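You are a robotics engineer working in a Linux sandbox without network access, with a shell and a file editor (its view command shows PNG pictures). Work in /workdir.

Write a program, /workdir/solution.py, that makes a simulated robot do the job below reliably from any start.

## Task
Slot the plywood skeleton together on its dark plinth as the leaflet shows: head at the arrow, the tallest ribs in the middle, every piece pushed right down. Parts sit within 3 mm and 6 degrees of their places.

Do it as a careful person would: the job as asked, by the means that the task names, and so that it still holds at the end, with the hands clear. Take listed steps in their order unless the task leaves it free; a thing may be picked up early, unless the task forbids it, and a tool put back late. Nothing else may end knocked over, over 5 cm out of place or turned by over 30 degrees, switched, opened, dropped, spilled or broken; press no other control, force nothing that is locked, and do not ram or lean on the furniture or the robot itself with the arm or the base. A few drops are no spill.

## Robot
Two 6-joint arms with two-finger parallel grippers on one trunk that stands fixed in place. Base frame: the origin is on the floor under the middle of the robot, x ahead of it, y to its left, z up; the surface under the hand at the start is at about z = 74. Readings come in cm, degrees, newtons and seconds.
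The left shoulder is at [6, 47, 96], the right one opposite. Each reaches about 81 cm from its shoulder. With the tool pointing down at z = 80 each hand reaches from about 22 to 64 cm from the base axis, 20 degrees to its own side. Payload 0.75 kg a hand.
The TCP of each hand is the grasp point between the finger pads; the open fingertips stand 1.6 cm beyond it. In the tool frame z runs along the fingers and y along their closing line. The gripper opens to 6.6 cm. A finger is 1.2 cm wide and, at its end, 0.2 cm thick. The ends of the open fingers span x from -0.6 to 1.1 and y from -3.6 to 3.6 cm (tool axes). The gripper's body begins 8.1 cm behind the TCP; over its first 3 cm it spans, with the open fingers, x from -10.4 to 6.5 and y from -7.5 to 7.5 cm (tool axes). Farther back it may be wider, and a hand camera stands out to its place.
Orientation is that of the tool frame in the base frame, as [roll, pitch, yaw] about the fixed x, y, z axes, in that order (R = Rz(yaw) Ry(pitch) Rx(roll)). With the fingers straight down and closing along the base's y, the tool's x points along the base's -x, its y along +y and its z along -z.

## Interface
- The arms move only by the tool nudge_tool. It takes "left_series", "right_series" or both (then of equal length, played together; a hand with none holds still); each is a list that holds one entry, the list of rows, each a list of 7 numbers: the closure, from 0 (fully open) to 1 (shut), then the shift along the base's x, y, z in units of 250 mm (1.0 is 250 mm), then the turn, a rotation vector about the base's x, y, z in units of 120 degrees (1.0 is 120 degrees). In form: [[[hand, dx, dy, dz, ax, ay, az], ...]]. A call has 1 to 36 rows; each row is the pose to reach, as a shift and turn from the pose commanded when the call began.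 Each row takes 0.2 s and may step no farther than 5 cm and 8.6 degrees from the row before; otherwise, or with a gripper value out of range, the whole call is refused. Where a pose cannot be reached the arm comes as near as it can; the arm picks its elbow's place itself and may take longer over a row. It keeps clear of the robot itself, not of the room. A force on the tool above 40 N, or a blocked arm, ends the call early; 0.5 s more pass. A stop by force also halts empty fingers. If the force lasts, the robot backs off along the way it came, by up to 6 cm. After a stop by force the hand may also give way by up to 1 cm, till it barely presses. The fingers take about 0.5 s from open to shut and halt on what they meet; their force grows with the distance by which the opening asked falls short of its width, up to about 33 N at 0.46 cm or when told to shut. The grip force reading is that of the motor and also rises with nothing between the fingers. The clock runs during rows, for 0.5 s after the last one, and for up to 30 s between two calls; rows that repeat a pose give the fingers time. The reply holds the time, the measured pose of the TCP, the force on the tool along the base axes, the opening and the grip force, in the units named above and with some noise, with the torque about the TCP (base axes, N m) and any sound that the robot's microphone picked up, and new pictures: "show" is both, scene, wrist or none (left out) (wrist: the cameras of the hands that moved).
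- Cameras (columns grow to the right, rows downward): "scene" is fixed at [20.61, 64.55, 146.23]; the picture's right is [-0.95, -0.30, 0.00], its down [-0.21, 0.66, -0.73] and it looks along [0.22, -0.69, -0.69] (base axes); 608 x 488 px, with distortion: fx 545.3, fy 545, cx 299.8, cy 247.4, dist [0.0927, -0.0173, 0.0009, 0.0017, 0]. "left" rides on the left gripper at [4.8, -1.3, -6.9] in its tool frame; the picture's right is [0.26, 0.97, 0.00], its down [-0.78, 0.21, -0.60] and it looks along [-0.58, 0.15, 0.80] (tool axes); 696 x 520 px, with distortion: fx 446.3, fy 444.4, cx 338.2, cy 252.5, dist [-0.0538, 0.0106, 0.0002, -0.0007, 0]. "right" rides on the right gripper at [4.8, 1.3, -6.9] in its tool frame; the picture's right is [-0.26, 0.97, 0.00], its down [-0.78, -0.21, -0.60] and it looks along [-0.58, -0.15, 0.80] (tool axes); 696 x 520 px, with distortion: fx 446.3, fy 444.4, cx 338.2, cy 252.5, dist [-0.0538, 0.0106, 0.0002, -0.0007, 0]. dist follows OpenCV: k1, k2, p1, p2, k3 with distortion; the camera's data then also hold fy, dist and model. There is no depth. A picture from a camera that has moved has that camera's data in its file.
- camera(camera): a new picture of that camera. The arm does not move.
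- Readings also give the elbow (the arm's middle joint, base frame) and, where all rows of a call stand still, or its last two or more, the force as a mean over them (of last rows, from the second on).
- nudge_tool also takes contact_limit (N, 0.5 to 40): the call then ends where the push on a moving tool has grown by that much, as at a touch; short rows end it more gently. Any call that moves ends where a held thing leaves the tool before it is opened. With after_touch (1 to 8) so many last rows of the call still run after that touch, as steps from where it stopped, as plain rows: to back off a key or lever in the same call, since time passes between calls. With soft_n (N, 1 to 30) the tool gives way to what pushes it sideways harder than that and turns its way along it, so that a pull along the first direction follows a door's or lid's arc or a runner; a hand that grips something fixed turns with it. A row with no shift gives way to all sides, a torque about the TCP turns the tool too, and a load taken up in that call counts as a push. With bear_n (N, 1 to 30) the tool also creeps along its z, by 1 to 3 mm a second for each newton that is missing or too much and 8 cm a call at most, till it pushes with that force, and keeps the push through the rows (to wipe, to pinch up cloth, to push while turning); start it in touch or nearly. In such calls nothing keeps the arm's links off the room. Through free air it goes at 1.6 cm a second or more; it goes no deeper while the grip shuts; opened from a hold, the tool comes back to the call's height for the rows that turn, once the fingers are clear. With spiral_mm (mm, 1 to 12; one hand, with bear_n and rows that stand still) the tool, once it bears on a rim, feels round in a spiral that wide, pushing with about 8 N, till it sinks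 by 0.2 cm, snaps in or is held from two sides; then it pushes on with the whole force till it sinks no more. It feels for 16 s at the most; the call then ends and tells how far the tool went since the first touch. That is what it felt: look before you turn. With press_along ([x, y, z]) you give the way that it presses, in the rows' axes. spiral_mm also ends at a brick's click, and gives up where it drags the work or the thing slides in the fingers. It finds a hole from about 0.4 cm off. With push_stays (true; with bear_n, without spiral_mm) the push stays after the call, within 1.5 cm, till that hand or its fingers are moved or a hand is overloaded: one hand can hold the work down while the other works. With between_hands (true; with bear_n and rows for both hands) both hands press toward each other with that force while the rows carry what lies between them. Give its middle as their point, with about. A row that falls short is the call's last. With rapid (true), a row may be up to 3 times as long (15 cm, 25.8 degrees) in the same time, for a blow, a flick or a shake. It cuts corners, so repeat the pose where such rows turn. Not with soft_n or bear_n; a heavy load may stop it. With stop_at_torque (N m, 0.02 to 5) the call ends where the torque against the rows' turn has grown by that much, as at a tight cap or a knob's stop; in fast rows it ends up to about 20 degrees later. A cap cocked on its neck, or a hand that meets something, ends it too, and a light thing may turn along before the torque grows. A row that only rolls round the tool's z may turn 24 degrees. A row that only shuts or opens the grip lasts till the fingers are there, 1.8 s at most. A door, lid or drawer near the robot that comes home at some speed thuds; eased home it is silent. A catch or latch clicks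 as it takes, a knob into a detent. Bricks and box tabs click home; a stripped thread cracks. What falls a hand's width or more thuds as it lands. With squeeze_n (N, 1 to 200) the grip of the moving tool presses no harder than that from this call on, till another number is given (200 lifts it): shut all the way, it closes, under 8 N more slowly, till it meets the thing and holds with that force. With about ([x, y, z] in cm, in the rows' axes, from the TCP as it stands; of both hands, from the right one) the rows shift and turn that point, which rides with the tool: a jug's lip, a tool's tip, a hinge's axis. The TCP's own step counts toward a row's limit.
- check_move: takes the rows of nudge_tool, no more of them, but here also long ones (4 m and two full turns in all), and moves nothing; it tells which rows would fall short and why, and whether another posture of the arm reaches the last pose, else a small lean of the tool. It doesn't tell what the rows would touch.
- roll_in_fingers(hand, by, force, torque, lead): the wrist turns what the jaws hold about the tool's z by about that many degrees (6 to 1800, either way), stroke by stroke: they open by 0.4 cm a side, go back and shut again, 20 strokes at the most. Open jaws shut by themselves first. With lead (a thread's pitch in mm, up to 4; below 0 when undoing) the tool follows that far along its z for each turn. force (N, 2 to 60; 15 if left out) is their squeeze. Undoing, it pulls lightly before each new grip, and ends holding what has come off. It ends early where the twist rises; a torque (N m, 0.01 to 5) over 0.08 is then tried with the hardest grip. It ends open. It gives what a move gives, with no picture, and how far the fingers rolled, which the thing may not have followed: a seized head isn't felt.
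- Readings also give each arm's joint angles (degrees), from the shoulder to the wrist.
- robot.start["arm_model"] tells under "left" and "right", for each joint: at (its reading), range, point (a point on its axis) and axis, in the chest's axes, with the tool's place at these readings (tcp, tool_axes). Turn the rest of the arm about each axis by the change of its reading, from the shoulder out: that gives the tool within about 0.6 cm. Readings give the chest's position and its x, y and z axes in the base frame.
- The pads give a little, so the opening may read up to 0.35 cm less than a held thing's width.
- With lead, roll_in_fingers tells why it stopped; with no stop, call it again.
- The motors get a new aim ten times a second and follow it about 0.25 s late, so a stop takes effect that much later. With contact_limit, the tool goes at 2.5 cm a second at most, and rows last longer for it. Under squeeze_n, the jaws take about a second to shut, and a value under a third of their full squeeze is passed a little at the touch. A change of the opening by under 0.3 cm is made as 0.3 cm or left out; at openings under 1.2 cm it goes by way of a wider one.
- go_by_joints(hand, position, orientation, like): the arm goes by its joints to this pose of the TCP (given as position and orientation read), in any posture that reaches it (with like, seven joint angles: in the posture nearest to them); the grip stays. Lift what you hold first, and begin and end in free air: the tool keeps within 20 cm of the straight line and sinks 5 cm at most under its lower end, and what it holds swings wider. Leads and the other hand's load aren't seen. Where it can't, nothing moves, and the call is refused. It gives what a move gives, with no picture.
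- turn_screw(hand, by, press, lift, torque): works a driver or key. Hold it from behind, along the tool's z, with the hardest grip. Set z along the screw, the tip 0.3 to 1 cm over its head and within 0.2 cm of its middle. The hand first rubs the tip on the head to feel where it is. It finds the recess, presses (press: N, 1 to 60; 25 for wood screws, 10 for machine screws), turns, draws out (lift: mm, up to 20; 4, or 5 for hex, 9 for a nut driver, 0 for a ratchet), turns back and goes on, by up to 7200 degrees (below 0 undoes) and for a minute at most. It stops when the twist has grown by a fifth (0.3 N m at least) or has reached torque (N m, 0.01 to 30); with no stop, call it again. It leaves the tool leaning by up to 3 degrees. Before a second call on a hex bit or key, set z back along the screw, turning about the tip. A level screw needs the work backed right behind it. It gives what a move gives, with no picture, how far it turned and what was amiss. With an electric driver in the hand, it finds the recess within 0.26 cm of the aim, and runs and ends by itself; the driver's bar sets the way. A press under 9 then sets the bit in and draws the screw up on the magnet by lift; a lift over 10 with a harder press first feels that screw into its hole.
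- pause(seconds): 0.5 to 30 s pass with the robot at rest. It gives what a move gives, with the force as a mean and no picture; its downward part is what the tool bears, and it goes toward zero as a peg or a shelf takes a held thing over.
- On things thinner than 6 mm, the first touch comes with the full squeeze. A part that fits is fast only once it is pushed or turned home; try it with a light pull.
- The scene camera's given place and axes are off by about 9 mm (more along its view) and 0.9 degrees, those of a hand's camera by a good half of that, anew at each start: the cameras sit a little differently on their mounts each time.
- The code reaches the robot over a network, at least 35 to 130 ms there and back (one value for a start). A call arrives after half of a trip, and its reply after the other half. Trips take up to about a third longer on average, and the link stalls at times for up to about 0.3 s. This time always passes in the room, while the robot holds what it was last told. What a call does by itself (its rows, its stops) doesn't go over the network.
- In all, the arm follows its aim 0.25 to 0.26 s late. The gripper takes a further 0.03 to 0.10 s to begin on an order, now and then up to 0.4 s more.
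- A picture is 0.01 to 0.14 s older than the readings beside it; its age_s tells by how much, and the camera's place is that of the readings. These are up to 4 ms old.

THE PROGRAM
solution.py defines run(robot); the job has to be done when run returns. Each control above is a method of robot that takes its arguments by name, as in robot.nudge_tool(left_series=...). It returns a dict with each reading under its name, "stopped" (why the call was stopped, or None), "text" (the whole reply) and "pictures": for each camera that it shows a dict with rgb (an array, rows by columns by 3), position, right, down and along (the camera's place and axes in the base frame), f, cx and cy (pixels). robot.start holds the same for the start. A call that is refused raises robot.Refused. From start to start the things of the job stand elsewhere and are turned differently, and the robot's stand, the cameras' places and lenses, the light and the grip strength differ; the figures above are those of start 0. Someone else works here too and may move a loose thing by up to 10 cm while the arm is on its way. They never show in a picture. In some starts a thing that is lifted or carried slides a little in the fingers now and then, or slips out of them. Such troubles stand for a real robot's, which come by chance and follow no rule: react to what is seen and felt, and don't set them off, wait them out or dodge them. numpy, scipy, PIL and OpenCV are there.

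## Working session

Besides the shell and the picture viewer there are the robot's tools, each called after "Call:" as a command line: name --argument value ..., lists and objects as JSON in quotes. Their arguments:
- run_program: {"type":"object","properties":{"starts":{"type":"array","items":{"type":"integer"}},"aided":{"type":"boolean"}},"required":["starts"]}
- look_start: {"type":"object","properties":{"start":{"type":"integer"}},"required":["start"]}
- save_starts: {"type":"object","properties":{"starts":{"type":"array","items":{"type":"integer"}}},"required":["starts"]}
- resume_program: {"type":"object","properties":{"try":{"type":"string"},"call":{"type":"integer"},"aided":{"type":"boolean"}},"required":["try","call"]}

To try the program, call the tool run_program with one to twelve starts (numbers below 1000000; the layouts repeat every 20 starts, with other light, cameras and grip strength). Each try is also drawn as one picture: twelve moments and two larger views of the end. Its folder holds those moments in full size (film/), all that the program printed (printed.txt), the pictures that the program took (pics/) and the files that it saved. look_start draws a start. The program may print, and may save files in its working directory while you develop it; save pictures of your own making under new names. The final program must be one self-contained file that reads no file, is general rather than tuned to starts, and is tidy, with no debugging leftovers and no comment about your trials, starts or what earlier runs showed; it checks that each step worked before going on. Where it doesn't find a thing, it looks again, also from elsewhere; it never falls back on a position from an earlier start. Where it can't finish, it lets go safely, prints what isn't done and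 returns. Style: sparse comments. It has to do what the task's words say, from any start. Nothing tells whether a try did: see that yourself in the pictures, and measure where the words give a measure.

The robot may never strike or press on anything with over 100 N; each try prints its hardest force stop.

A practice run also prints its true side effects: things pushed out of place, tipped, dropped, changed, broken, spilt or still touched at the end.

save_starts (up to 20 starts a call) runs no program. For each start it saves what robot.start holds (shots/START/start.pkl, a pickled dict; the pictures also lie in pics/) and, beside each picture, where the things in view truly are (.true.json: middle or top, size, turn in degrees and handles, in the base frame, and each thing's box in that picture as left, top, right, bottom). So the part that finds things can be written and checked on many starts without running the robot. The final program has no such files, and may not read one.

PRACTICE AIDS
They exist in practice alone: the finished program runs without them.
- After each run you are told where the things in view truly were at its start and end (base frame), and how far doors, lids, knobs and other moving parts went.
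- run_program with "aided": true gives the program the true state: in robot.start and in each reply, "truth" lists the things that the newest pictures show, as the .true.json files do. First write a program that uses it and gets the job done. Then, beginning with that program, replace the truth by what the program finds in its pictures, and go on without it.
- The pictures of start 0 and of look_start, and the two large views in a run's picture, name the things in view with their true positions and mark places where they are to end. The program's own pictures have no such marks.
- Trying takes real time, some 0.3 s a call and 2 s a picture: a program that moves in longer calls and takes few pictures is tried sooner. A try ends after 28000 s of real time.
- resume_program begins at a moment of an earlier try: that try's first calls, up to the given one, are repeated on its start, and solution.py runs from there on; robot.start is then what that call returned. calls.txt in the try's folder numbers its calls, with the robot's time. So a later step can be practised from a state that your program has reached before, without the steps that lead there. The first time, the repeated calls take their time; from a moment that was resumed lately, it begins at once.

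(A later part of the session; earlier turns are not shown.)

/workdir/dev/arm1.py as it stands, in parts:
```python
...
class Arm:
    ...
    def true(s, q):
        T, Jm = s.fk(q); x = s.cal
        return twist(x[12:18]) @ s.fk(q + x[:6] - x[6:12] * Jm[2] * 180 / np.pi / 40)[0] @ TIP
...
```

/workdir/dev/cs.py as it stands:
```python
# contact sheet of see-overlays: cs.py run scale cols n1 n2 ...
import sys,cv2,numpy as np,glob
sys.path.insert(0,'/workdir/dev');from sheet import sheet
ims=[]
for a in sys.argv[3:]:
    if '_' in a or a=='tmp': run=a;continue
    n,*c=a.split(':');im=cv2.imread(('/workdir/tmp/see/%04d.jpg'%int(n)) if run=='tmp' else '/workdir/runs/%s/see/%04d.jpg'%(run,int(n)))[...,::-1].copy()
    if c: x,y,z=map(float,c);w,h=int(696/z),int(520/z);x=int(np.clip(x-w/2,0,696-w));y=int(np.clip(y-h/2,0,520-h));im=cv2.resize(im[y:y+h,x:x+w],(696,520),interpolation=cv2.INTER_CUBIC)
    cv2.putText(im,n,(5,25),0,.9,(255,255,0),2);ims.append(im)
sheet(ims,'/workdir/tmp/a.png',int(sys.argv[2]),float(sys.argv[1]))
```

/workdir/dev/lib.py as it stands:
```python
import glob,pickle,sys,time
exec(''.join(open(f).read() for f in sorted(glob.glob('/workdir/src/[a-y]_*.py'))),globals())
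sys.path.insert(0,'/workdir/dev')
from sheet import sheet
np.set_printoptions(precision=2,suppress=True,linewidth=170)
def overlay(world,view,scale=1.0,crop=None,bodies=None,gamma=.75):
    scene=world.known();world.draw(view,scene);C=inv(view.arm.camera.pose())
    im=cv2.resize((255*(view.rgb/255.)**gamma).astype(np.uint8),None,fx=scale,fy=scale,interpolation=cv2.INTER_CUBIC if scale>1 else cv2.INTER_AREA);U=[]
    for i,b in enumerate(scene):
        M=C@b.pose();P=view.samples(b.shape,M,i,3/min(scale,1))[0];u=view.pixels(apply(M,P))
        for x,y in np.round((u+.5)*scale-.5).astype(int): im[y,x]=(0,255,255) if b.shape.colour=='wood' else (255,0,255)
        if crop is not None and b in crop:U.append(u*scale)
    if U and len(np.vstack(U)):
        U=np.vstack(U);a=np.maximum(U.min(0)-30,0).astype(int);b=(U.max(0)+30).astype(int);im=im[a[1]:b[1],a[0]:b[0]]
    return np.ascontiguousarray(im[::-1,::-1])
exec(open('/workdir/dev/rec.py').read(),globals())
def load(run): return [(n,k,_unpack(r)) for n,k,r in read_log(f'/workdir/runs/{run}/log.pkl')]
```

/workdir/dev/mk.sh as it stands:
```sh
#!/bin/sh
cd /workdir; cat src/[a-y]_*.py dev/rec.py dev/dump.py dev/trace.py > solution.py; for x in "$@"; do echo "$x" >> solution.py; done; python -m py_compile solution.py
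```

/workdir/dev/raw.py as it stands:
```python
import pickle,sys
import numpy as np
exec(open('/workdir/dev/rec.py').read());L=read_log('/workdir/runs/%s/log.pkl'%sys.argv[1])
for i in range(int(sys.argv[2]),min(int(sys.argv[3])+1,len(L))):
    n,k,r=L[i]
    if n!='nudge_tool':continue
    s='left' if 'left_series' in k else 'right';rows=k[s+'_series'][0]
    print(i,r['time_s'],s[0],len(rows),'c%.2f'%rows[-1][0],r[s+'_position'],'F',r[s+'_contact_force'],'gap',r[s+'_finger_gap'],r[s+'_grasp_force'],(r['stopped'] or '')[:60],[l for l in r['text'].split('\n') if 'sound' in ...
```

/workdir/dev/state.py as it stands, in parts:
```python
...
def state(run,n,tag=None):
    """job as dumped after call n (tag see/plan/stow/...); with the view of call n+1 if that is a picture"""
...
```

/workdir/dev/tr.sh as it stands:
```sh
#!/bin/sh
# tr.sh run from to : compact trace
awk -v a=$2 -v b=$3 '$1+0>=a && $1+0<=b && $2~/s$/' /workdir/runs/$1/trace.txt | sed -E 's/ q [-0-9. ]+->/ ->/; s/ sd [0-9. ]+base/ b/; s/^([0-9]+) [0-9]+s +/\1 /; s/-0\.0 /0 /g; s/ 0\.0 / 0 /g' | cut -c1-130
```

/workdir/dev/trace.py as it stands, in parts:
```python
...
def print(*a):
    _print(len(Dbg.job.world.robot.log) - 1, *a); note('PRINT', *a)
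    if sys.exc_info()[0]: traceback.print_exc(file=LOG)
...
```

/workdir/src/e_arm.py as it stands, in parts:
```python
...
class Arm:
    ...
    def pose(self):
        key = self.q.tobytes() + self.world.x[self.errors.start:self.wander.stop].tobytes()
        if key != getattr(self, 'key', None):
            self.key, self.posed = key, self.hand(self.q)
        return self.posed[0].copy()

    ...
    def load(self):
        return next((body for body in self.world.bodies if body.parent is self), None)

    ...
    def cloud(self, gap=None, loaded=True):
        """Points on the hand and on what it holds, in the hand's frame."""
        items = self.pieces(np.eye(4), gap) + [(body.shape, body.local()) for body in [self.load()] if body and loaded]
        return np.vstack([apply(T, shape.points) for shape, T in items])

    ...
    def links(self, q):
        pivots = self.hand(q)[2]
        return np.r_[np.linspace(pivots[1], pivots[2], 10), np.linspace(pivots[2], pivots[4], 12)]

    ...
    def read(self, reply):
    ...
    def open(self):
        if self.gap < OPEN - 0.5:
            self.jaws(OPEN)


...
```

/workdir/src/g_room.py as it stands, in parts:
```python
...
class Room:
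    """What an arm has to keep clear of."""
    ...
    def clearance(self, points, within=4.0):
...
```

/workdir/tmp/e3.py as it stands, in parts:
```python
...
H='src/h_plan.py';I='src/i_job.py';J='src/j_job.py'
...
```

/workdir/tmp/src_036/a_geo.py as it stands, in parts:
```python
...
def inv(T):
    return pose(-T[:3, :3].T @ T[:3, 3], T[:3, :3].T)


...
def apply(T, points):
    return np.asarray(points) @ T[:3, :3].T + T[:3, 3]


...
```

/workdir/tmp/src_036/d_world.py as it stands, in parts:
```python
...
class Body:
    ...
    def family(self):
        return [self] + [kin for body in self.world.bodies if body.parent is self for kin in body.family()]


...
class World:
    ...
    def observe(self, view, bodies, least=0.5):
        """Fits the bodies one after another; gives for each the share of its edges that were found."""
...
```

```bash
cd /workdir; cat dev/final.py; python dev/final.py '037*'; dev/tr.sh 037_start121 360 376 | cut -c1-140;  python dev/raw.py 037_start121 364 376 | cut -c1-200
```

```text
exec(open('/workdir/dev/state.py').read())
for pat in sys.argv[1:]:
  for d in sorted(glob.glob('/workdir/runs/'+pat)):
    run=d.split('/')[-1];S=[s for s in read_states(run) if s['tag']=='check']
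    if not S: continue
    job,_=state(run,S[-1]['n'],'check')
    if job.due(): print(run,'incomplete');continue
    idx=[i for i,e in enumerate(job.log[:job.n+1]) if e[0]=='camera'][-4:]
    views=views_of(job,idx[0],job.n);job.check(views)
    E=np.array([untwist(about(-np.array([0,0,p.part.shape.height/2]),inv(job.plinth.pose()@p.nominal)@p.part.pose())) for p in job.places])
    D=norm(E[:,:3],axis=1)*10;A=norm(E[:,3:],axis=1)
    print(run,'mm %.1f@%d deg %.1f@%d'%(D.max(),D.argmax(),A[:13].max(),A[:13].argmax()),'neck',E[13,3:].round(1),'skulls',E[14,3:].round(1),E[15,3:].round(1),A[13:].round(1),flush=True)
    _cache.clear()
037_start120 mm 1.5@15 deg 0.7@4 neck [-2.  -0.1  2.2] skulls [ 0.4 -4.3  2.1] [ 0.2 -3.6 -0.6] [3.  4.8 3.7]
037_start121 mm 0.9@15 deg 0.5@6 neck [-1.4 -0.1  2.6] skulls [ 0.  -3.7  2.5] [ 2.3 -2.3  0.7] [2.9 4.5 3.3]
037_start122 mm 1.0@11 deg 1.3@11 neck [-3.  -0.1 -0.3] skulls [ 0.1 -5.3 -0.3] [ 0.6 -6.1 -0.8] [3.1 5.3 6.2]
037_start123 mm 0.6@7 deg 0.9@8 neck [-2.  -0.2 -1. ] skulls [-0.  -4.7 -0.7] [ 0.6 -4.5 -0.9] [2.3 4.7 4.7]
037_start124 mm 0.8@15 deg 1.5@8 neck [-2.6 -0.3  0.3] skulls [ 0.  -5.3  0.3] [ 0.2 -5.4  0.2] [2.6 5.3 5.4]
037_start125 mm 0.9@12 deg 0.7@12 neck [-3.2 -0.2 -0.4] skulls [ 0.  -5.5 -0.3] [ 0.5 -5.5 -0.2] [3.3 5.5 5.5]
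037_start131 mm 1.0@12 deg 0.5@11 neck [-2.7 -0.7  0. ] skulls [ 1.2 -5.3  0. ] [ 1.5 -5.4  0.1] [2.8 5.5 5.6]
360 mv2 lag -0.5 -1.0 3.2 -> -0.4 -1.2 0.3 |-0.2 0 0.1
363 see r 5988 err -0.6 0 0 |0.1 -0.1 0 b 28.57 7.05 -1.6
363 PICK shortest rib R w0.6(1.5,3.6)t-20 c2.9
366 see r 6-88
373 PRINT Trouble: the fingers did not close on the shortest rib.
373 STOW
374 STOCK
364 590.2 l 22 c0.81 [30.33, 34.38, 104.85] F [7.5, -7.3, 5.2] gap 1.29 0.0  []
365 594.6 r 19 c0.00 [30.56, -2.93, 85.95] F [1.6, 1.9, 4.7] gap 6.58 0.1  []
367 596.5 r 2 c0.71 [30.5, -2.97, 85.84] F [2.1, 2.0, 4.4] gap 1.96 0.0  []
368 598.4 r 7 c0.71 [30.3, -2.87, 81.64] F [3.2, 2.7, 4.2] gap 1.96 0.0  []
369 600.0 r 5 c0.71 [30.85, -2.53, 80.54] F [-5.5, -9.4, 15.8] gap 1.96 0.1  []
370 601.3 r 3 c0.71 [30.86, -2.54, 80.53] F [5.2, 6.7, 15.2] gap 1.96 0.1  []
371 602.4 r 3 c0.71 [30.88, -2.55, 80.51] F [-0.8, 0.0, 15.1] gap 1.96 0.0  []
372 603.6 r 3 c0.71 [30.9, -2.49, 80.51] F [-7.8, -12.1, 13.5] gap 1.96 0.1  []
373 604.7 r 2 c1.00 [30.88, -2.47, 80.52] F [-0.9, -1.9, 15.3] gap 0.0 23.5  []
374 605.7 r 2 c0.85 [30.88, -2.45, 80.55] F [-7.2, -10.8, -1.0] gap 1.0 0.0  []
375 610.7 r 22 c0.85 [30.01, -34.98, 104.39] F [8.9, 7.2, 4.8] gap 1.0 0.1  []
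376 613.7 l 12 c0.81 [32.65, 14.73, 102.54] F [-9.0, 12.4, -7.9] gap 1.29 0.0  []
```

View /workdir/runs/037_start121/film.png

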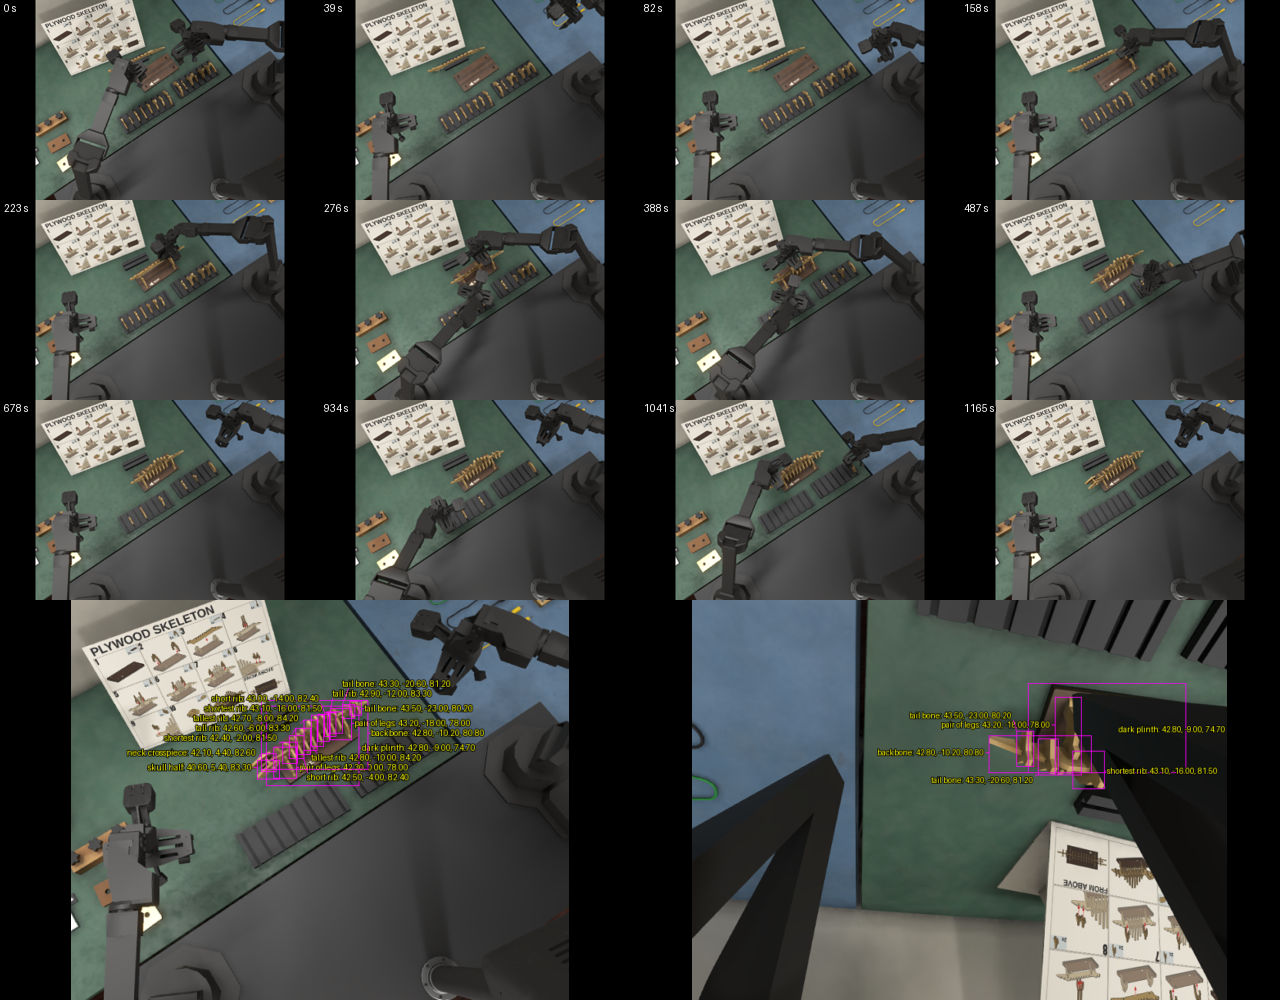

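```bash
cd /workdir && ls shots/2/pics; python - <<'E'
import json,glob
f=glob.glob('shots/2/pics/*left*.true.json')[0]
d=json.load(open(f));print(type(d));print(json.dumps(d)[:2500])
E
tail -12 runs/037_start122/calls.txt; cat dev/state.py
```

```text
000_left.json
000_left.png
000_left.true.json
000_right.json
000_right.png
000_right.true.json
000_scene.json
000_scene.png
000_scene.true.json
<class 'dict'>
{"time_s": 0.0, "things": [{"name": "dark plinth", "centre": [51.9, -4.1, 74.7], "size": [22.4, 10.8, 1.4], "yaw": -89.0, "tilt": 0, "foot_top_z": [74.0, 75.4], "box": [11, 119, 277, 266]}, {"name": "pair of legs", "centre": [36.8, -6.5, 78.0], "size": [0.6, 9.4, 7.1], "yaw": -90.0, "tilt": 0, "foot_top_z": [74.5, 81.6], "box": [57, -21, 121, 88]}, {"name": "pair of legs", "centre": [37.6, -12.2, 78.0], "size": [0.6, 9.4, 7.1], "yaw": -86.0, "tilt": 0, "foot_top_z": [74.5, 81.6], "box": [-29, -19, 53, 85]}, {"name": "backbone", "centre": [63.2, -8.5, 77.0], "size": [33.2, 0.6, 5.5], "yaw": -83.0, "tilt": 0, "foot_top_z": [74.3, 79.8], "box": [153, 288, 263, 329]}, {"name": "shortest rib", "centre": [36.8, 11.5, 78.0], "size": [0.6, 5.6, 7.0], "yaw": -90.0, "tilt": 0, "foot_top_z": [74.5, 81.5], "box": [339, 38, 364, 120]}, {"name": "short rib", "centre": [38.6, -26.6, 78.9], "size": [0.6, 5.6, 8.8], "yaw": -86.0, "tilt": 0, "foot_top_z": [74.5, 83.3]}, {"name": "tall rib", "centre": [36.8, 0.7, 79.8], "size": [0.6, 5.6, 10.6], "yaw": -90.0, "tilt": 0, "foot_top_z": [74.5, 85.1], "box": [160, 3, 216, 90]}, {"name": "tallest rib", "centre": [36.8, 18.7, 80.7], "size": [0.6, 5.6, 12.4], "yaw": -90.0, "tilt": 0, "foot_top_z": [74.5, 86.9], "box": [425, 61, 483, 165]}, {"name": "tallest rib", "centre": [38.1, -19.4, 80.7], "size": [0.6, 5.6, 12.4], "yaw": -86.0, "tilt":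 0, "foot_top_z": [74.5, 86.9]}, {"name": "tall rib", "centre": [38.8, -30.2, 79.8], "size": [0.6, 5.6, 10.6], "yaw": -86.0, "tilt": 0, "foot_top_z": [74.5, 85.1]}, {"name": "short rib", "centre": [36.8, 4.3, 78.9], "size": [0.6, 5.6, 8.8], "yaw": -90.0, "tilt": 0, "foot_top_z": [74.5, 83.3], "box": [230, 14, 266, 100]}, {"name": "shortest rib", "centre": [36.8, -2.9, 78.0], "size": [0.6, 5.6, 7.0], "yaw": -90.0, "tilt": 0, "foot_top_z": [74.5, 81.5], "box": [120, -8, 167, 80]}, {"name": "tail bone", "centre": [36.8, 15.1, 76.5], "size": [0.6, 4.2, 4.1], "yaw": -90.0, "tilt": 0, "foot_top_z": [74.5, 78.6], "box": [386, 58, 409, 113]}, {"name": "tail bone", "centre": [38.4, -23.0, 76.5], "size": [0.6, 4.2, 4.1], "yaw": -86.0, "tilt": 0, "foot_top_z": [74.5, 78.6]}, {"name": "neck crosspiece", "centre": [37.9, -15.8, 75.9], "size": [0.6, 5.0, 2.8], "yaw": -86.0, "tilt": 0, "foot_top_z": [74.5, 77.3], "box": [-28, 29, -12, 54]}, {"name": "skull half", "centre": [36.8, 7.9, 76.3], "size": [6.5, 0.6, 3.6], "yaw": 0.0, "tilt": 0, "foot_top_z": [74.5, 78.1], "box": [292, 18, 316, 110]}]}
643 974.7 s nudge_tool
644 980.3 s nudge_tool
645 981.7 s nudge_tool
646 981.7 s camera
647 985.7 s nudge_tool
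648 985.8 s camera
649 990.4 s nudge_tool
650 995.4 s nudge_tool
651 995.5 s camera
652 1001.2 s nudge_tool
653 1001.3 s camera
654 1008.0 s nudge_tool
exec(open('/workdir/dev/lib.py').read(),globals())
exec(open('/workdir/dev/dump.py').read(),globals())
_cache={}
def state(run,n,tag=None):
    """job as dumped after call n (tag see/plan/stow/...); with the view of call n+1 if that is a picture"""
    if run not in _cache: _cache[run]=read_log(f'/workdir/runs/{run}/log.pkl'),read_states(run)
    log,S=_cache[run];S=[s for s in S if s['n']<=n and tag in (None,s['tag'])][-1];n=S['n']
    class Rb: start=_unpack(log[0][2])
    job=Job(Rb);w=job.world;job.log=log;job.n=n
    _restore(job,S,next(e[2] for e in log[n::-1] if 'left_position' in e[2]))
    if n+1<len(log) and log[n+1][0]=='camera':
        side=log[n+1][1]['camera'];return job,w.look(w.arms[side=='right'],_unpack(log[n+1][2])['pictures'][side])
    return job,None
def views_of(job,a,b):
    """the pictures of calls a..b"""
    w=job.world;out=[];now=w.reply
    for i in range(a,min(b+1,len(job.log))):
        if job.log[i][0]=='camera':
            w.read(next(e[2] for e in job.log[i::-1] if 'left_position' in e[2]));side=job.log[i][1]['camera']
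            out.append(w.look(w.arms[side=='right'],_unpack(job.log[i][2])['pictures'][side]));out[-1].n=i
    w.read(now);return out
```

```bash
cd /workdir && cat > solution.py <<'E'
def run(robot):
    for cam in ('left',):
        r = robot.camera(camera=cam)
        t = r.get('truth')
        t = t['things'] if isinstance(t, dict) else t
        print(len(t))
        for x in t:
            print(x['name'], x['centre'], x['yaw'], x['tilt'], x.get('foot_top_z'))
E
```

```text
(no output)
```

Call:
resume_program --try "037_start122" --call 645 --aided true

```text
start 122: the program ran to its end; ended at 982 s after 1 calls; force stops 0; side effects: none; picture: runs/038_start122/film.png
truly, at the start (base frame, cm): dark plinth middle [51.9, -4.1, 74.7], turned -89.0 degrees; pair of legs middle [36.8, -6.5, 78.0], turned -90.0 degrees; pair of legs middle [37.6, -12.2, 78.0], turned -86.0 degrees; backbone middle [63.2, -8.5, 77.0], turned -83.0 degrees; shortest rib middle [36.8, 11.5, 78.0], turned -90.0 degrees; short rib middle [38.6, -26.6, 78.9], turned -86.0 degrees; tall rib middle [36.8, 0.7, 79.8], turned -90.0 degrees; tallest rib middle [36.8, 18.7, 80.7], turned -90.0 degrees; tallest rib middle [38.1, -19.4, 80.7], turned -86.0 degrees; tall rib middle [38.8, -30.2, 79.8], turned -86.0 degrees; short rib middle [36.8, 4.3, 78.9], turned -90.0 degrees; shortest rib middle [36.8, -2.9, 78.0], turned -90.0 degrees; tail bone middle [36.8, 15.1, 76.5], turned -90.0 degrees; tail bone middle [38.4, -23.0, 76.5], turned -86.0 degrees; neck crosspiece middle [37.9, -15.8, 75.9], turned -86.0 degrees; skull half middle [36.8, 7.9, 76.3], turned 0.0 degrees
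truly, at the end (base frame, cm): dark plinth middle [51.9, -4.1, 74.7], turned -89.0 degrees; pair of legs middle [51.7, 4.9, 78.0], turned -89.0 degrees; pair of legs middle [52.1, -13.1, 78.0], turned -89.0 degrees; backbone middle [52.0, -5.4, 80.8], turned -89.0 degrees; shortest rib middle [51.8, 2.8, 81.5], turned -89.0 degrees; short rib middle [51.8, 0.8, 82.4], turned -89.0 degrees; tall rib middle [52.0, -7.1, 83.3], turned -89.0 degrees; tallest rib middle [51.9, -3.2, 84.2], turned -89.0 degrees; tallest rib middle [51.9, -5.2, 84.2], turned -89.0 degrees; tall rib middle [51.9, -1.2, 83.3], turned -89.0 degrees; short rib middle [52.0, -9.2, 82.4], turned -89.0 degrees; shortest rib middle [52.1, -11.2, 81.5], turned -89.0 degrees; tail bone middle [52.1, -15.7, 81.2], turned -89.0 degrees; tail bone middle [52.2, -18.2, 80.2], turned -89.0 degrees; neck crosspiece middle [51.7, 9.2, 82.6], turned -89.0 degrees; skull half middle [50.3, 10.4, 83.3], turned -89.0 degrees
16
dark plinth [51.9, -4.1, 74.7] -89.0 0 [74.0, 75.4]
pair of legs [51.7, 4.9, 78.0] -89.0 0 [74.5, 81.6]
pair of legs [52.1, -13.1, 78.0] -89.0 0 [74.5, 81.6]
backbone [52.0, -5.4, 80.8] -89.0 0 [78.1, 83.6]
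shortest rib [51.8, 2.8, 81.5] -89.0 0 [78.0, 85.0]
short rib [51.8, 0.8, 82.4] -89.0 0 [78.0, 86.8]
tall rib [52.0, -7.1, 83.3] -89.0 0 [78.0, 88.6]
tallest rib [51.9, -3.2, 84.2] -89.0 0 [78.0, 90.4]
tallest rib [51.9, -5.2, 84.2] -89.0 0 [78.0, 90.4]
tall rib [51.9, -1.2, 83.3] -89.0 0 [78.0, 88.6]
short rib [52.0, -9.2, 82.4] -89.0 0 [78.0, 86.8]
shortest rib [52.1, -11.2, 81.5] -89.0 0 [78.0, 85.0]
tail bone [52.1, -15.7, 81.2] -89.0 0 [79.2, 83.3]
tail bone [52.2, -18.2, 80.2] -89.0 0 [78.2, 82.3]
neck crosspiece [51.7, 9.2, 82.6] -89.0 3 [81.2, 84.0]
skull half [50.3, 10.4, 83.3] -89.0 5 [81.2, 85.4]
```

```bash
cd /workdir && cat > solution.py <<'E'
def run(robot):
    def show(r):
        t = r.get('truth')
        t = t['things'] if isinstance(t, dict) else t
        print(len(t), [(x['centre'], x['yaw'], x['tilt'], x.get('foot_top_z')) for x in t if x['name'][:2] in ('sk', 'ne')])
    robot.nudge_tool(left_series=[[[0, 0, 0, 0.1 * k, 0, 0, 0] for k in (1, 2)]])
    for _ in range(5):
        robot.nudge_tool(left_series=[[[0, 0, 0, 0, 0, 0, 0.06 * k] for k in (1, 2)]])
        show(robot.camera(camera='left'))
E
```

```text
(no output)
```

Call:
resume_program --try "037_start122" --call 645 --aided true

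```text
start 122: the program ran to its end; ended at 988 s after 11 calls; force stops 0; side effects: none; picture: runs/039_start122/film.png
truly, at the start (base frame, cm): dark plinth middle [51.9, -4.1, 74.7], turned -89.0 degrees; pair of legs middle [36.8, -6.5, 78.0], turned -90.0 degrees; pair of legs middle [37.6, -12.2, 78.0], turned -86.0 degrees; backbone middle [63.2, -8.5, 77.0], turned -83.0 degrees; shortest rib middle [36.8, 11.5, 78.0], turned -90.0 degrees; short rib middle [38.6, -26.6, 78.9], turned -86.0 degrees; tall rib middle [36.8, 0.7, 79.8], turned -90.0 degrees; tallest rib middle [36.8, 18.7, 80.7], turned -90.0 degrees; tallest rib middle [38.1, -19.4, 80.7], turned -86.0 degrees; tall rib middle [38.8, -30.2, 79.8], turned -86.0 degrees; short rib middle [36.8, 4.3, 78.9], turned -90.0 degrees; shortest rib middle [36.8, -2.9, 78.0], turned -90.0 degrees; tail bone middle [36.8, 15.1, 76.5], turned -90.0 degrees; tail bone middle [38.4, -23.0, 76.5], turned -86.0 degrees; neck crosspiece middle [37.9, -15.8, 75.9], turned -86.0 degrees; skull half middle [36.8, 7.9, 76.3], turned 0.0 degrees
truly, at the end (base frame, cm): dark plinth middle [51.9, -4.1, 74.7], turned -89.0 degrees; pair of legs middle [52.1, -13.1, 78.0], turned -89.0 degrees; backbone middle [52.0, -5.4, 80.8], turned -89.0 degrees; shortest rib middle [51.8, 2.8, 81.5], turned -89.0 degrees; short rib middle [51.8, 0.8, 82.4], turned -89.0 degrees; tall rib middle [52.0, -7.1, 83.3], turned -89.0 degrees; tallest rib middle [51.9, -3.2, 84.2], turned -89.0 degrees; tallest rib middle [51.9, -5.2, 84.2], turned -89.0 degrees; tall rib middle [51.9, -1.2, 83.3], turned -89.0 degrees; short rib middle [52.0, -9.2, 82.4], turned -89.0 degrees; shortest rib middle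 [52.1, -11.2, 81.5], turned -89.0 degrees; tail bone middle [52.1, -15.7, 81.2], turned -89.0 degrees; tail bone middle [52.2, -18.2, 80.2], turned -89.0 degrees; neck crosspiece middle [51.7, 9.2, 82.6], turned -89.0 degrees; skull half middle [50.3, 10.4, 83.3], turned -89.0 degrees; skull half middle [53.1, 10.5, 83.3], turned -89.0 degrees
16 [([51.7, 9.2, 82.6], -89.0, 3, [81.2, 84.0]), ([50.3, 10.4, 83.3], -89.0, 5, [81.2, 85.4])]
16 [([51.7, 9.2, 82.6], -89.0, 3, [81.2, 84.0]), ([50.3, 10.4, 83.3], -89.0, 5, [81.2, 85.4])]
16 [([51.7, 9.2, 82.6], -89.0, 3, [81.2, 84.0]), ([50.3, 10.4, 83.3], -89.0, 5, [81.2, 85.4])]
16 [([51.7, 9.2, 82.6], -89.0, 3, [81.2, 84.0]), ([50.3, 10.4, 83.3], -89.0, 5, [81.2, 85.4])]
16 [([51.7, 9.2, 82.6], -89.0, 3, [81.2, 84.0]), ([50.3, 10.4, 83.3], -89.0, 5, [81.2, 85.4])]
```

```bash
cd /workdir && cat > solution.py <<'E'
def run(robot):
    def show(r):
        t = r.get('truth')
        t = t['things'] if isinstance(t, dict) else t
        print(len(t), [(x['centre'], x['yaw'], x['tilt'], x.get('foot_top_z')) for x in t if x['name'][:2] in ('sk',)])
    robot.nudge_tool(left_series=[[[0, 0, 0, 0.1 * k, 0, 0, 0] for k in (1, 2)]])
    robot.nudge_tool(left_series=[[[0, 0, 0, 0, 0, 0, 0.06 * k] for k in range(1, 9)]])
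    for _ in range(6):
        robot.nudge_tool(left_series=[[[0, 0, 0.06 * k, 0, 0, 0, 0.03 * k] for k in (1, 2)]])
        show(robot.camera(camera='left'))
E
```

```text
(no output)
```

Call:
resume_program --try "037_start122" --call 645 --aided true

```text
start 122: the program ran to its end; ended at 991 s after 14 calls; force stops 0; side effects: none; picture: runs/040_start122/film.png
truly, at the start (base frame, cm): dark plinth middle [51.9, -4.1, 74.7], turned -89.0 degrees; pair of legs middle [36.8, -6.5, 78.0], turned -90.0 degrees; pair of legs middle [37.6, -12.2, 78.0], turned -86.0 degrees; backbone middle [63.2, -8.5, 77.0], turned -83.0 degrees; shortest rib middle [36.8, 11.5, 78.0], turned -90.0 degrees; short rib middle [38.6, -26.6, 78.9], turned -86.0 degrees; tall rib middle [36.8, 0.7, 79.8], turned -90.0 degrees; tallest rib middle [36.8, 18.7, 80.7], turned -90.0 degrees; tallest rib middle [38.1, -19.4, 80.7], turned -86.0 degrees; tall rib middle [38.8, -30.2, 79.8], turned -86.0 degrees; short rib middle [36.8, 4.3, 78.9], turned -90.0 degrees; shortest rib middle [36.8, -2.9, 78.0], turned -90.0 degrees; tail bone middle [36.8, 15.1, 76.5], turned -90.0 degrees; tail bone middle [38.4, -23.0, 76.5], turned -86.0 degrees; neck crosspiece middle [37.9, -15.8, 75.9], turned -86.0 degrees; skull half middle [36.8, 7.9, 76.3], turned 0.0 degrees
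truly, at the end (base frame, cm): dark plinth middle [51.9, -4.1, 74.7], turned -89.0 degrees; pair of legs middle [51.7, 4.9, 78.0], turned -89.0 degrees; pair of legs middle [52.1, -13.1, 78.0], turned -89.0 degrees; backbone middle [52.0, -5.4, 80.8], turned -89.0 degrees; shortest rib middle [51.8, 2.8, 81.5], turned -89.0 degrees; short rib middle [51.8, 0.8, 82.4], turned -89.0 degrees; tall rib middle [52.0, -7.1, 83.3], turned -89.0 degrees; tallest rib middle [51.9, -3.2, 84.2], turned -89.0 degrees; tallest rib middle [51.9, -5.2, 84.2], turned -89.0 degrees; tall rib middle [51.9, -1.2, 83.3], turned -89.0 degrees; short rib middle [52.0, -9.2, 82.4], turned -89.0 degrees; shortest rib middle [52.1, -11.2, 81.5], turned -89.0 degrees; tail bone middle [52.1, -15.7, 81.2], turned -89.0 degrees; tail bone middle [52.2, -18.2, 80.2], turned -89.0 degrees; neck crosspiece middle [51.7, 9.2, 82.6], turned -89.0 degrees; skull half middle [50.3, 10.4, 83.3], turned -89.0 degrees
16 [([50.3, 10.4, 83.3], -89.0, 5, [81.2, 85.4])]
16 [([50.3, 10.4, 83.3], -89.0, 5, [81.2, 85.4])]
16 [([50.3, 10.4, 83.3], -89.0, 5, [81.2, 85.4]), ([53.1, 10.5, 83.3], -89.0, 5, [81.2, 85.4])]
16 [([50.3, 10.4, 83.3], -89.0, 5, [81.2, 85.4]), ([53.1, 10.5, 83.3], -89.0, 5, [81.2, 85.4])]
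16 [([50.3, 10.4, 83.3], -89.0, 5, [81.2, 85.4]), ([53.1, 10.5, 83.3], -89.0, 5, [81.2, 85.4])]
16 [([50.3, 10.4, 83.3], -89.0, 5, [81.2, 85.4]), ([53.1, 10.5, 83.3], -89.0, 5, [81.2, 85.4])]
```

```bash
cd /workdir && dev/mk.sh && python dev/final.py '026*' '030*' '031*' '032*' '035*' '036*' 2>&1 | grep -v incomplete | cut -c1-150
```

```text
026_start62 mm 0.9@12 deg 1.8@7 neck [-2.9  0.2  0.1] skulls [-0.1 -5.2  0.2] [-0.6 -5.5 -0.1] [2.9 5.2 5.6]
026_start63 mm 0.8@4 deg 1.0@12 neck [-0.3 -0.5 -2.6] skulls [ 0.  -2.5 -1.2] [ 0.2 -3.2 -2.4] [2.6 2.8 4. ]
026_start64 mm 0.7@14 deg 0.9@11 neck [-2.  -0.5 -1.2] skulls [-0.4 -4.4 -1. ] [ 0.4 -4.4 -0.8] [2.4 4.5 4.5]
026_start65 mm 1.9@15 deg 1.0@10 neck [ 0.3 -0.   4. ] skulls [ 0.3 -2.2  3.7] [ 0.1 -1.2  0.8] [4.  4.4 1.4]
026_start66 mm 0.8@13 deg 0.8@10 neck [-2.6 -0.   0.1] skulls [-0.1 -5.2  0. ] [-0.3 -5.5 -0.2] [2.6 5.2 5.5]
026_start67 mm 1.0@15 deg 1.7@11 neck [-1.6 -0.1  1.2] skulls [-0.  -4.6  1.3] [ 0.3 -4.6  1. ] [2.  4.7 4.8]
026_start68 mm 1.0@15 deg 0.6@10 neck [-2.8 -0.5  0.3] skulls [ 0.3 -5.4  0.3] [ 0.6 -5.6  0.1] [2.8 5.4 5.6]
030_start69 mm 0.9@15 deg 1.2@12 neck [-2.1 -1.   1.4] skulls [ 1.2 -4.5  1.4] [ 2.2 -4.8  1.4] [2.7 4.9 5.5]
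030_start72 mm 1.3@15 deg 2.6@10 neck [-3.1 -0.8  0.5] skulls [ 1.  -5.3  0.7] [ 1.4 -5.6 -0. ] [3.3 5.4 5.8]
030_start73 mm 0.8@14 deg 0.7@12 neck [-1.3 -0.2 -2.1] skulls [-0.7 -3.  -0.6] [ 0.2 -3.9 -2.1] [2.5 3.1 4.4]
030_start74 mm 0.9@11 deg 0.5@11 neck [-2.9  0.1  0.4] skulls [-0.  -5.4  0.2] [ 0.2 -5.6  0. ] [3.  5.4 5.6]
030_start75 mm 1.1@14 deg 1.2@11 neck [-2.8  1.2 -0.4] skulls [-1.4 -5.2 -0.5] [-1.1 -5.6 -0.2] [3.1 5.4 5.7]
031_start76 mm 1.3@15 deg 3.3@10 neck [-1.5 -0.2  2.5] skulls [ 0.5 -4.   2.2] [ 0.3 -3.5  0.2] [2.9 4.5 3.5]
031_start77 mm 1.1@11 deg 2.1@11 neck [-2.8 -0.9  0.1] skulls [ 0.8 -5.2  0.1] [ 1.2 -5.4  0.3] [2.9 5.3 5.5]
031_start78 mm 0.9@15 deg 1.0@7 neck [-2.8  0.2  0. ] skulls [-0.5 -5.4  0.1] [-0.2 -5.6  0. ] [2.8 5.4 5.6]
031_start80 mm 1.7@7 deg 2.4@7 neck [-2.7  0.2  0.4] skulls [-0.4 -5.2  0.4] [-1.  -5.5  0. ] [2.8 5.3 5.6]
031_start91 mm 0.6@15 deg 0.6@12 neck [-3.1 -0.1  0.4] skulls [ 0.2 -5.4  0.3] [ 0.5 -5.4  0.5] [3.1 5.5 5.4]
032_start110 mm 1.4@15 deg 0.7@11 neck [-1.4  0.2  2.5] skulls [-0.5 -4.   2.3] [-2.2 -3.9 -1.4] [2.8 4.7 4.7]
032_start82 mm 1.0@14 deg 1.1@12 neck [-0.5  0.   3.5] skulls [ 0.1 -2.8  3.4] [-0.3 -1.8 -0. ] [3.5 4.5 1.8]
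032_start84 mm 1.3@15 deg 1.8@10 neck [-1.5  0.5  2.1] skulls [-0.7 -4.2  2.1] [-0.6 -3.6  0.5] [2.6 4.7 3.7]
032_start85 mm 0.9@15 deg 0.9@5 neck [-3.1 -0.5  0.5] skulls [ 0.1 -5.4  0.3] [ 0.5 -5.5  0.4] [3.2 5.5 5.6]
032_start97 mm 1.5@15 deg 1.7@5 neck [-2.3 -0.2 -1.4] skulls [-0.  -4.9 -0.7] [-1.7 -5.6 -1. ] [2.7 5.  5.9]
032_start99 mm 0.7@11 deg 1.0@12 neck [-2.9 -0.5  0. ] skulls [ 0.6 -5.4  0.1] [ 0.8 -5.9  0.2] [3.  5.4 5.9]
035_start2 mm 1.5@13 deg 1.4@9 neck [-2.3 -0.2  0.5] skulls [ 0.2 -5.2  0.3] [-0.4 -5.9 -0.5] [2.3 5.2 5.9]
035_start3 mm 0.9@15 deg 0.6@3 neck [-2.9 -0.9  0.5] skulls [ 0.8 -5.7  0.2] [ 1.2 -5.8  0.2] [3.1 5.7 5.9]
035_start7 mm 0.7@12 deg 0.7@8 neck [-2.6 -0.2  0.1] skulls [ 0.3 -5.4 -0.3] [-0.5 -5.7 -0.4] [2.6 5.4 5.8]
036_start10 mm 1.0@14 deg 1.9@9 neck [-2.9  0.6 -0.1] skulls [-1.4 -5.4 -0.2] [-2.1 -6.  -0.4] [3.  5.6 6.3]
036_start13 mm 1.7@9 deg 4.6@9 neck [-0.3 -0.1  3.6] skulls [ 0.1 -2.9  3.6] [ 0.3 -1.5  1. ] [3.6 4.6 1.8]
036_start20 mm 1.3@15 deg 0.6@4 neck [-2.8 -0.3  0.7] skulls [ 0.5 -5.3  0.6] [ 0.6 -5.5 -0.5] [2.9 5.3 5.6]
036_start25 mm 0.9@14 deg 0.6@11 neck [-2.1 -0.8 -1.2] skulls [ 0.6 -3.7  0.5] [ 2.3 -4.5 -0.8] [2.5 3.8 5.1]
036_start9 mm 1.1@14 deg 1.3@12 neck [-2.8  1.3 -0.2] skulls [-1.6 -5.4 -0.1] [-2.1 -5.9 -0.5] [3.1 5.6 6.3]
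```

```bash
cd /workdir && dev/tr.sh 037_start121 335 440 | grep -v ' mv' | cut -c1-140; python dev/cs.py 0.9 2 037_start121 363 366
```

```text
336 see l 8998
342 gap 0.49 -0.5 0 0.0 |0.0 -0.2 0.0
342 PUT rack 0 -9.0
345 vantage yaw 24 dip 42 dist 34 of 16
346 see l 7--9 err -0.3 -2.2 22.7 |-10.3 -0.1 0 b 28.52 7.00 -1.5
347 see r 5979 err -0.3 -2.3 22.5 |-10.3 -0.1 0 b 28.53 7.03 -1.6
349 see l 7--9 err 0.3 -3.2 13.5 |-10.0 0.1 0 b 28.53 7.03 -1.6
350 see r X988 err 0.6 -3.4 13.5 |-9.8 0.1 0 b 28.53 7.01 -1.6
355 see l 7--9 err -0.4 0.2 7.8 |-11.4 -0.3 0.1 b 28.50 7.02 -1.5
356 see r X979 err -0.5 0.3 7.7 |-11.4 -0.3 0.1 b 28.53 7.03 -1.6
358 see l 7-89 err -1.1 0.3 0.3 |0 -0.3 0.1 b 28.56 7.01 -1.7
359 see r 5978 err -1.1 0.3 0.3 |0 -0.3 0.1 b 28.54 7.07 -1.6
363 see r 5988 err -0.6 0 0 |0.1 -0.1 0 b 28.57 7.05 -1.6
363 PICK shortest rib R w0.6(1.5,3.6)t-20 c2.9
366 see r 6-88
373 PRINT Trouble: the fingers did not close on the shortest rib.
373 STOW
374 STOCK
398 CHECK faults [] worst 0.5 0.6 0.3 |0.2 0.2 0.3 at [9 9 1 8 5 8]
414 names views 17 unnamed []
414 racks ['nts+', 'Ds+t'] [np.float64(0.9852941176470589), np.float64(0.9926470588235294)]
414 STOW
414 PICK shortest rib R w0.6(1.5,3.6)t25 c3.2
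417 see r 8-89
422 gap 0.51 -0.2 0 -2.0 |0.0 0.2 -0.0
422 PUT plinth 7.0 0.0
425 vantage yaw -19 dip 28 dist 42 of 8
426 see r 979-999-9--8 err -0.3 -0.2 41.0 |0.2 0.3 0.3 b 43.46 -8.75 -87.1
427 see l 988878888999 err -0.4 -0.1 41.2 |0.2 0.3 0.4 b 43.51 -8.75 -87.2
429 see r 979-989-9--8 err 0.6 0.8 32.4 |-0.1 -0.1 0 b 43.51 -8.76 -87.1
430 see l 988988889997 err 0.6 1.0 32.4 |-0.2 -0.1 -0.1 b 43.52 -8.76 -87.1
436 see r -79-9-9-9--8 err 0.8 0.1 18.4 |-0.1 -0.6 -0.1 b 43.52 -8.75 -87.1
437 see l 988878889997 err 0.6 0 18.4 |0 -0.6 -0.2 b 43.55 -8.75 -87.1
440 see r 979-9-9-9--9 err -0.1 0 6.8 |-0.2 -0.4 -0.5 b 43.57 -8.77 -87.1
```

View /workdir/tmp/a.png

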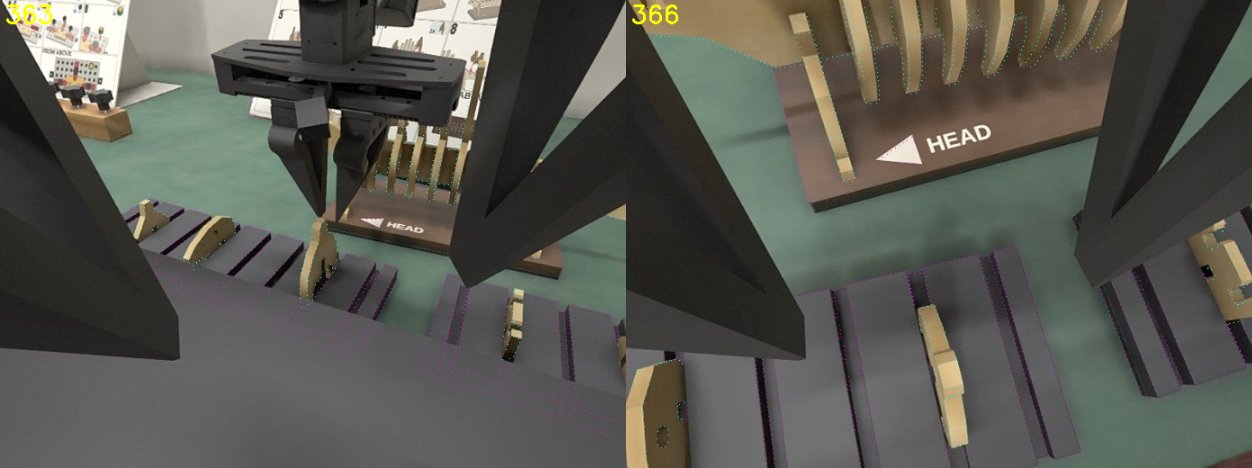

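```bash
cd /workdir && cat > tmp/t1.py <<'E'
exec(open('/workdir/dev/state.py').read())
job,v=state('037_start121',365,'see');w=job.world;arm=w.arms[1]
part=[p for p in job.parts if p.name=='shortest rib' and p.parent in job.racks][0]
base=part.parent
print(w.observe(v,base.family()).values(), part.pose()[:3,3])
for n in (365,367,368,369,370,371,372,373,374):
    w.read(job.log[n][2]);H=inv(part.pose())@arm.pose()
    room=Room(arm,[part])
    print(n,H[:3,3].round(2),'zaxis',H[:3,2].round(2),'q',arm.q.round(1),'clear',round(room.clearance(apply(arm.pose(),arm.cloud())),2),'links',arm.links(arm.q)[[0,9,-1]].round(0).tolist(),job.log[n][2]['right_moment'])
    print('    ',job.log[n][2]['text'][:0], np.array(job.log[n][1]['right_series'][0][-1]).round(3))
E
python tmp/t1.py
```

```text
dict_values([np.float64(0.6951871657754011), np.float64(0.8813559322033898), None, np.float64(0.9436619718309859)]) [28.3  -1.9  74.67]
365 [ 1.67 -0.15 10.43] zaxis [-0.34  0.   -0.94] q [56.  46.  58.6 12.4 88.7 55.1] clear 2.69 links [[6.0, -47.0, 96.0], [21.0, -26.0, 113.0], [38.0, -2.0, 105.0]] [-0.31, 0.17, 0.08]
      [ 0.    0.73  0.26 -0.27 -0.07  0.31 -0.35]
367 [ 1.61 -0.19 10.32] zaxis [-0.34  0.   -0.94] q [56.  46.  58.9 12.5 88.6 54.7] clear 2.65 links [[6.0, -47.0, 96.0], [21.0, -26.0, 113.0], [38.0, -2.0, 105.0]] [-0.14, 0.2, 0.07]
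      [0.71 0.   0.   0.   0.   0.   0.  ]
368 [ 1.44 -0.03  6.11] zaxis [-0.34  0.   -0.94] q [56.2 49.2 61.2 12.8 83.2 53.3] clear 0.53 links [[6.0, -47.0, 96.0], [21.0, -25.0, 111.0], [37.0, -2.0, 101.0]] [-0.32, 0.16, 0.05]
      [ 0.71 -0.01  0.01 -0.17 -0.    0.    0.01]
369 [2.03 0.34 4.99] zaxis [-0.32  0.02 -0.95] q [56.1 50.3 61.1 12.2 80.9 52.5] clear 0.55 links [[6.0, -47.0, 96.0], [21.0, -25.0, 111.0], [37.0, -2.0, 100.0]] [-0.3, -1.51, 0.02]
      [ 0.71  0.01 -0.01 -0.1  -0.   -0.    0.  ]
370 [2.04 0.33 4.98] zaxis [-0.32  0.02 -0.95] q [56.2 50.2 61.2 12.1 80.7 52.6] clear 0.59 links [[6.0, -47.0, 96.0], [21.0, -25.0, 111.0], [37.0, -2.0, 100.0]] [-0.27, -1.88, 0.17]
      [ 0.71 -0.01 -0.    0.   -0.    0.   -0.  ]
371 [2.06 0.32 4.95] zaxis [-0.31  0.02 -0.95] q [56.2 50.2 61.3 12.  80.6 52.4] clear 0.56 links [[6.0, -47.0, 96.0], [21.0, -25.0, 111.0], [37.0, -2.0, 100.0]] [-0.13, -2.09, 0.12]
      [ 0.71  0.   -0.   -0.    0.    0.    0.  ]
372 [2.08 0.37 4.95] zaxis [-0.32  0.02 -0.95] q [56.2 50.5 60.7 12.  81.  52.6] clear 0.51 links [[6.0, -47.0, 96.0], [21.0, -25.0, 111.0], [38.0, -2.0, 100.0]] [0.13, -2.03, 0.06]
      [ 0.71  0.01  0.01  0.01  0.   -0.   -0.  ]
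373 [2.06 0.39 4.97] zaxis [-0.32  0.02 -0.95] q [56.2 50.5 60.7 12.1 81.1 52.7] clear 0.5 links [[6.0, -47.0, 96.0], [21.0, -25.0, 111.0], [38.0, -2.0, 100.0]] [-0.35, -1.74, 0.18]
      [1. 0. 0. 0. 0. 0. 0.]
374 [2.05 0.41 5.  ] zaxis [-0.32  0.02 -0.95] q [56.2 50.5 60.6 12.  81.2 52.9] clear 0.5 links [[6.0, -47.0, 96.0], [21.0, -25.0, 111.0], [37.0, -2.0, 100.0]] [0.26, -0.32, -0.06]
      [ 0.85  0.03  0.03  0.1   0.02 -0.02  0.  ]
```

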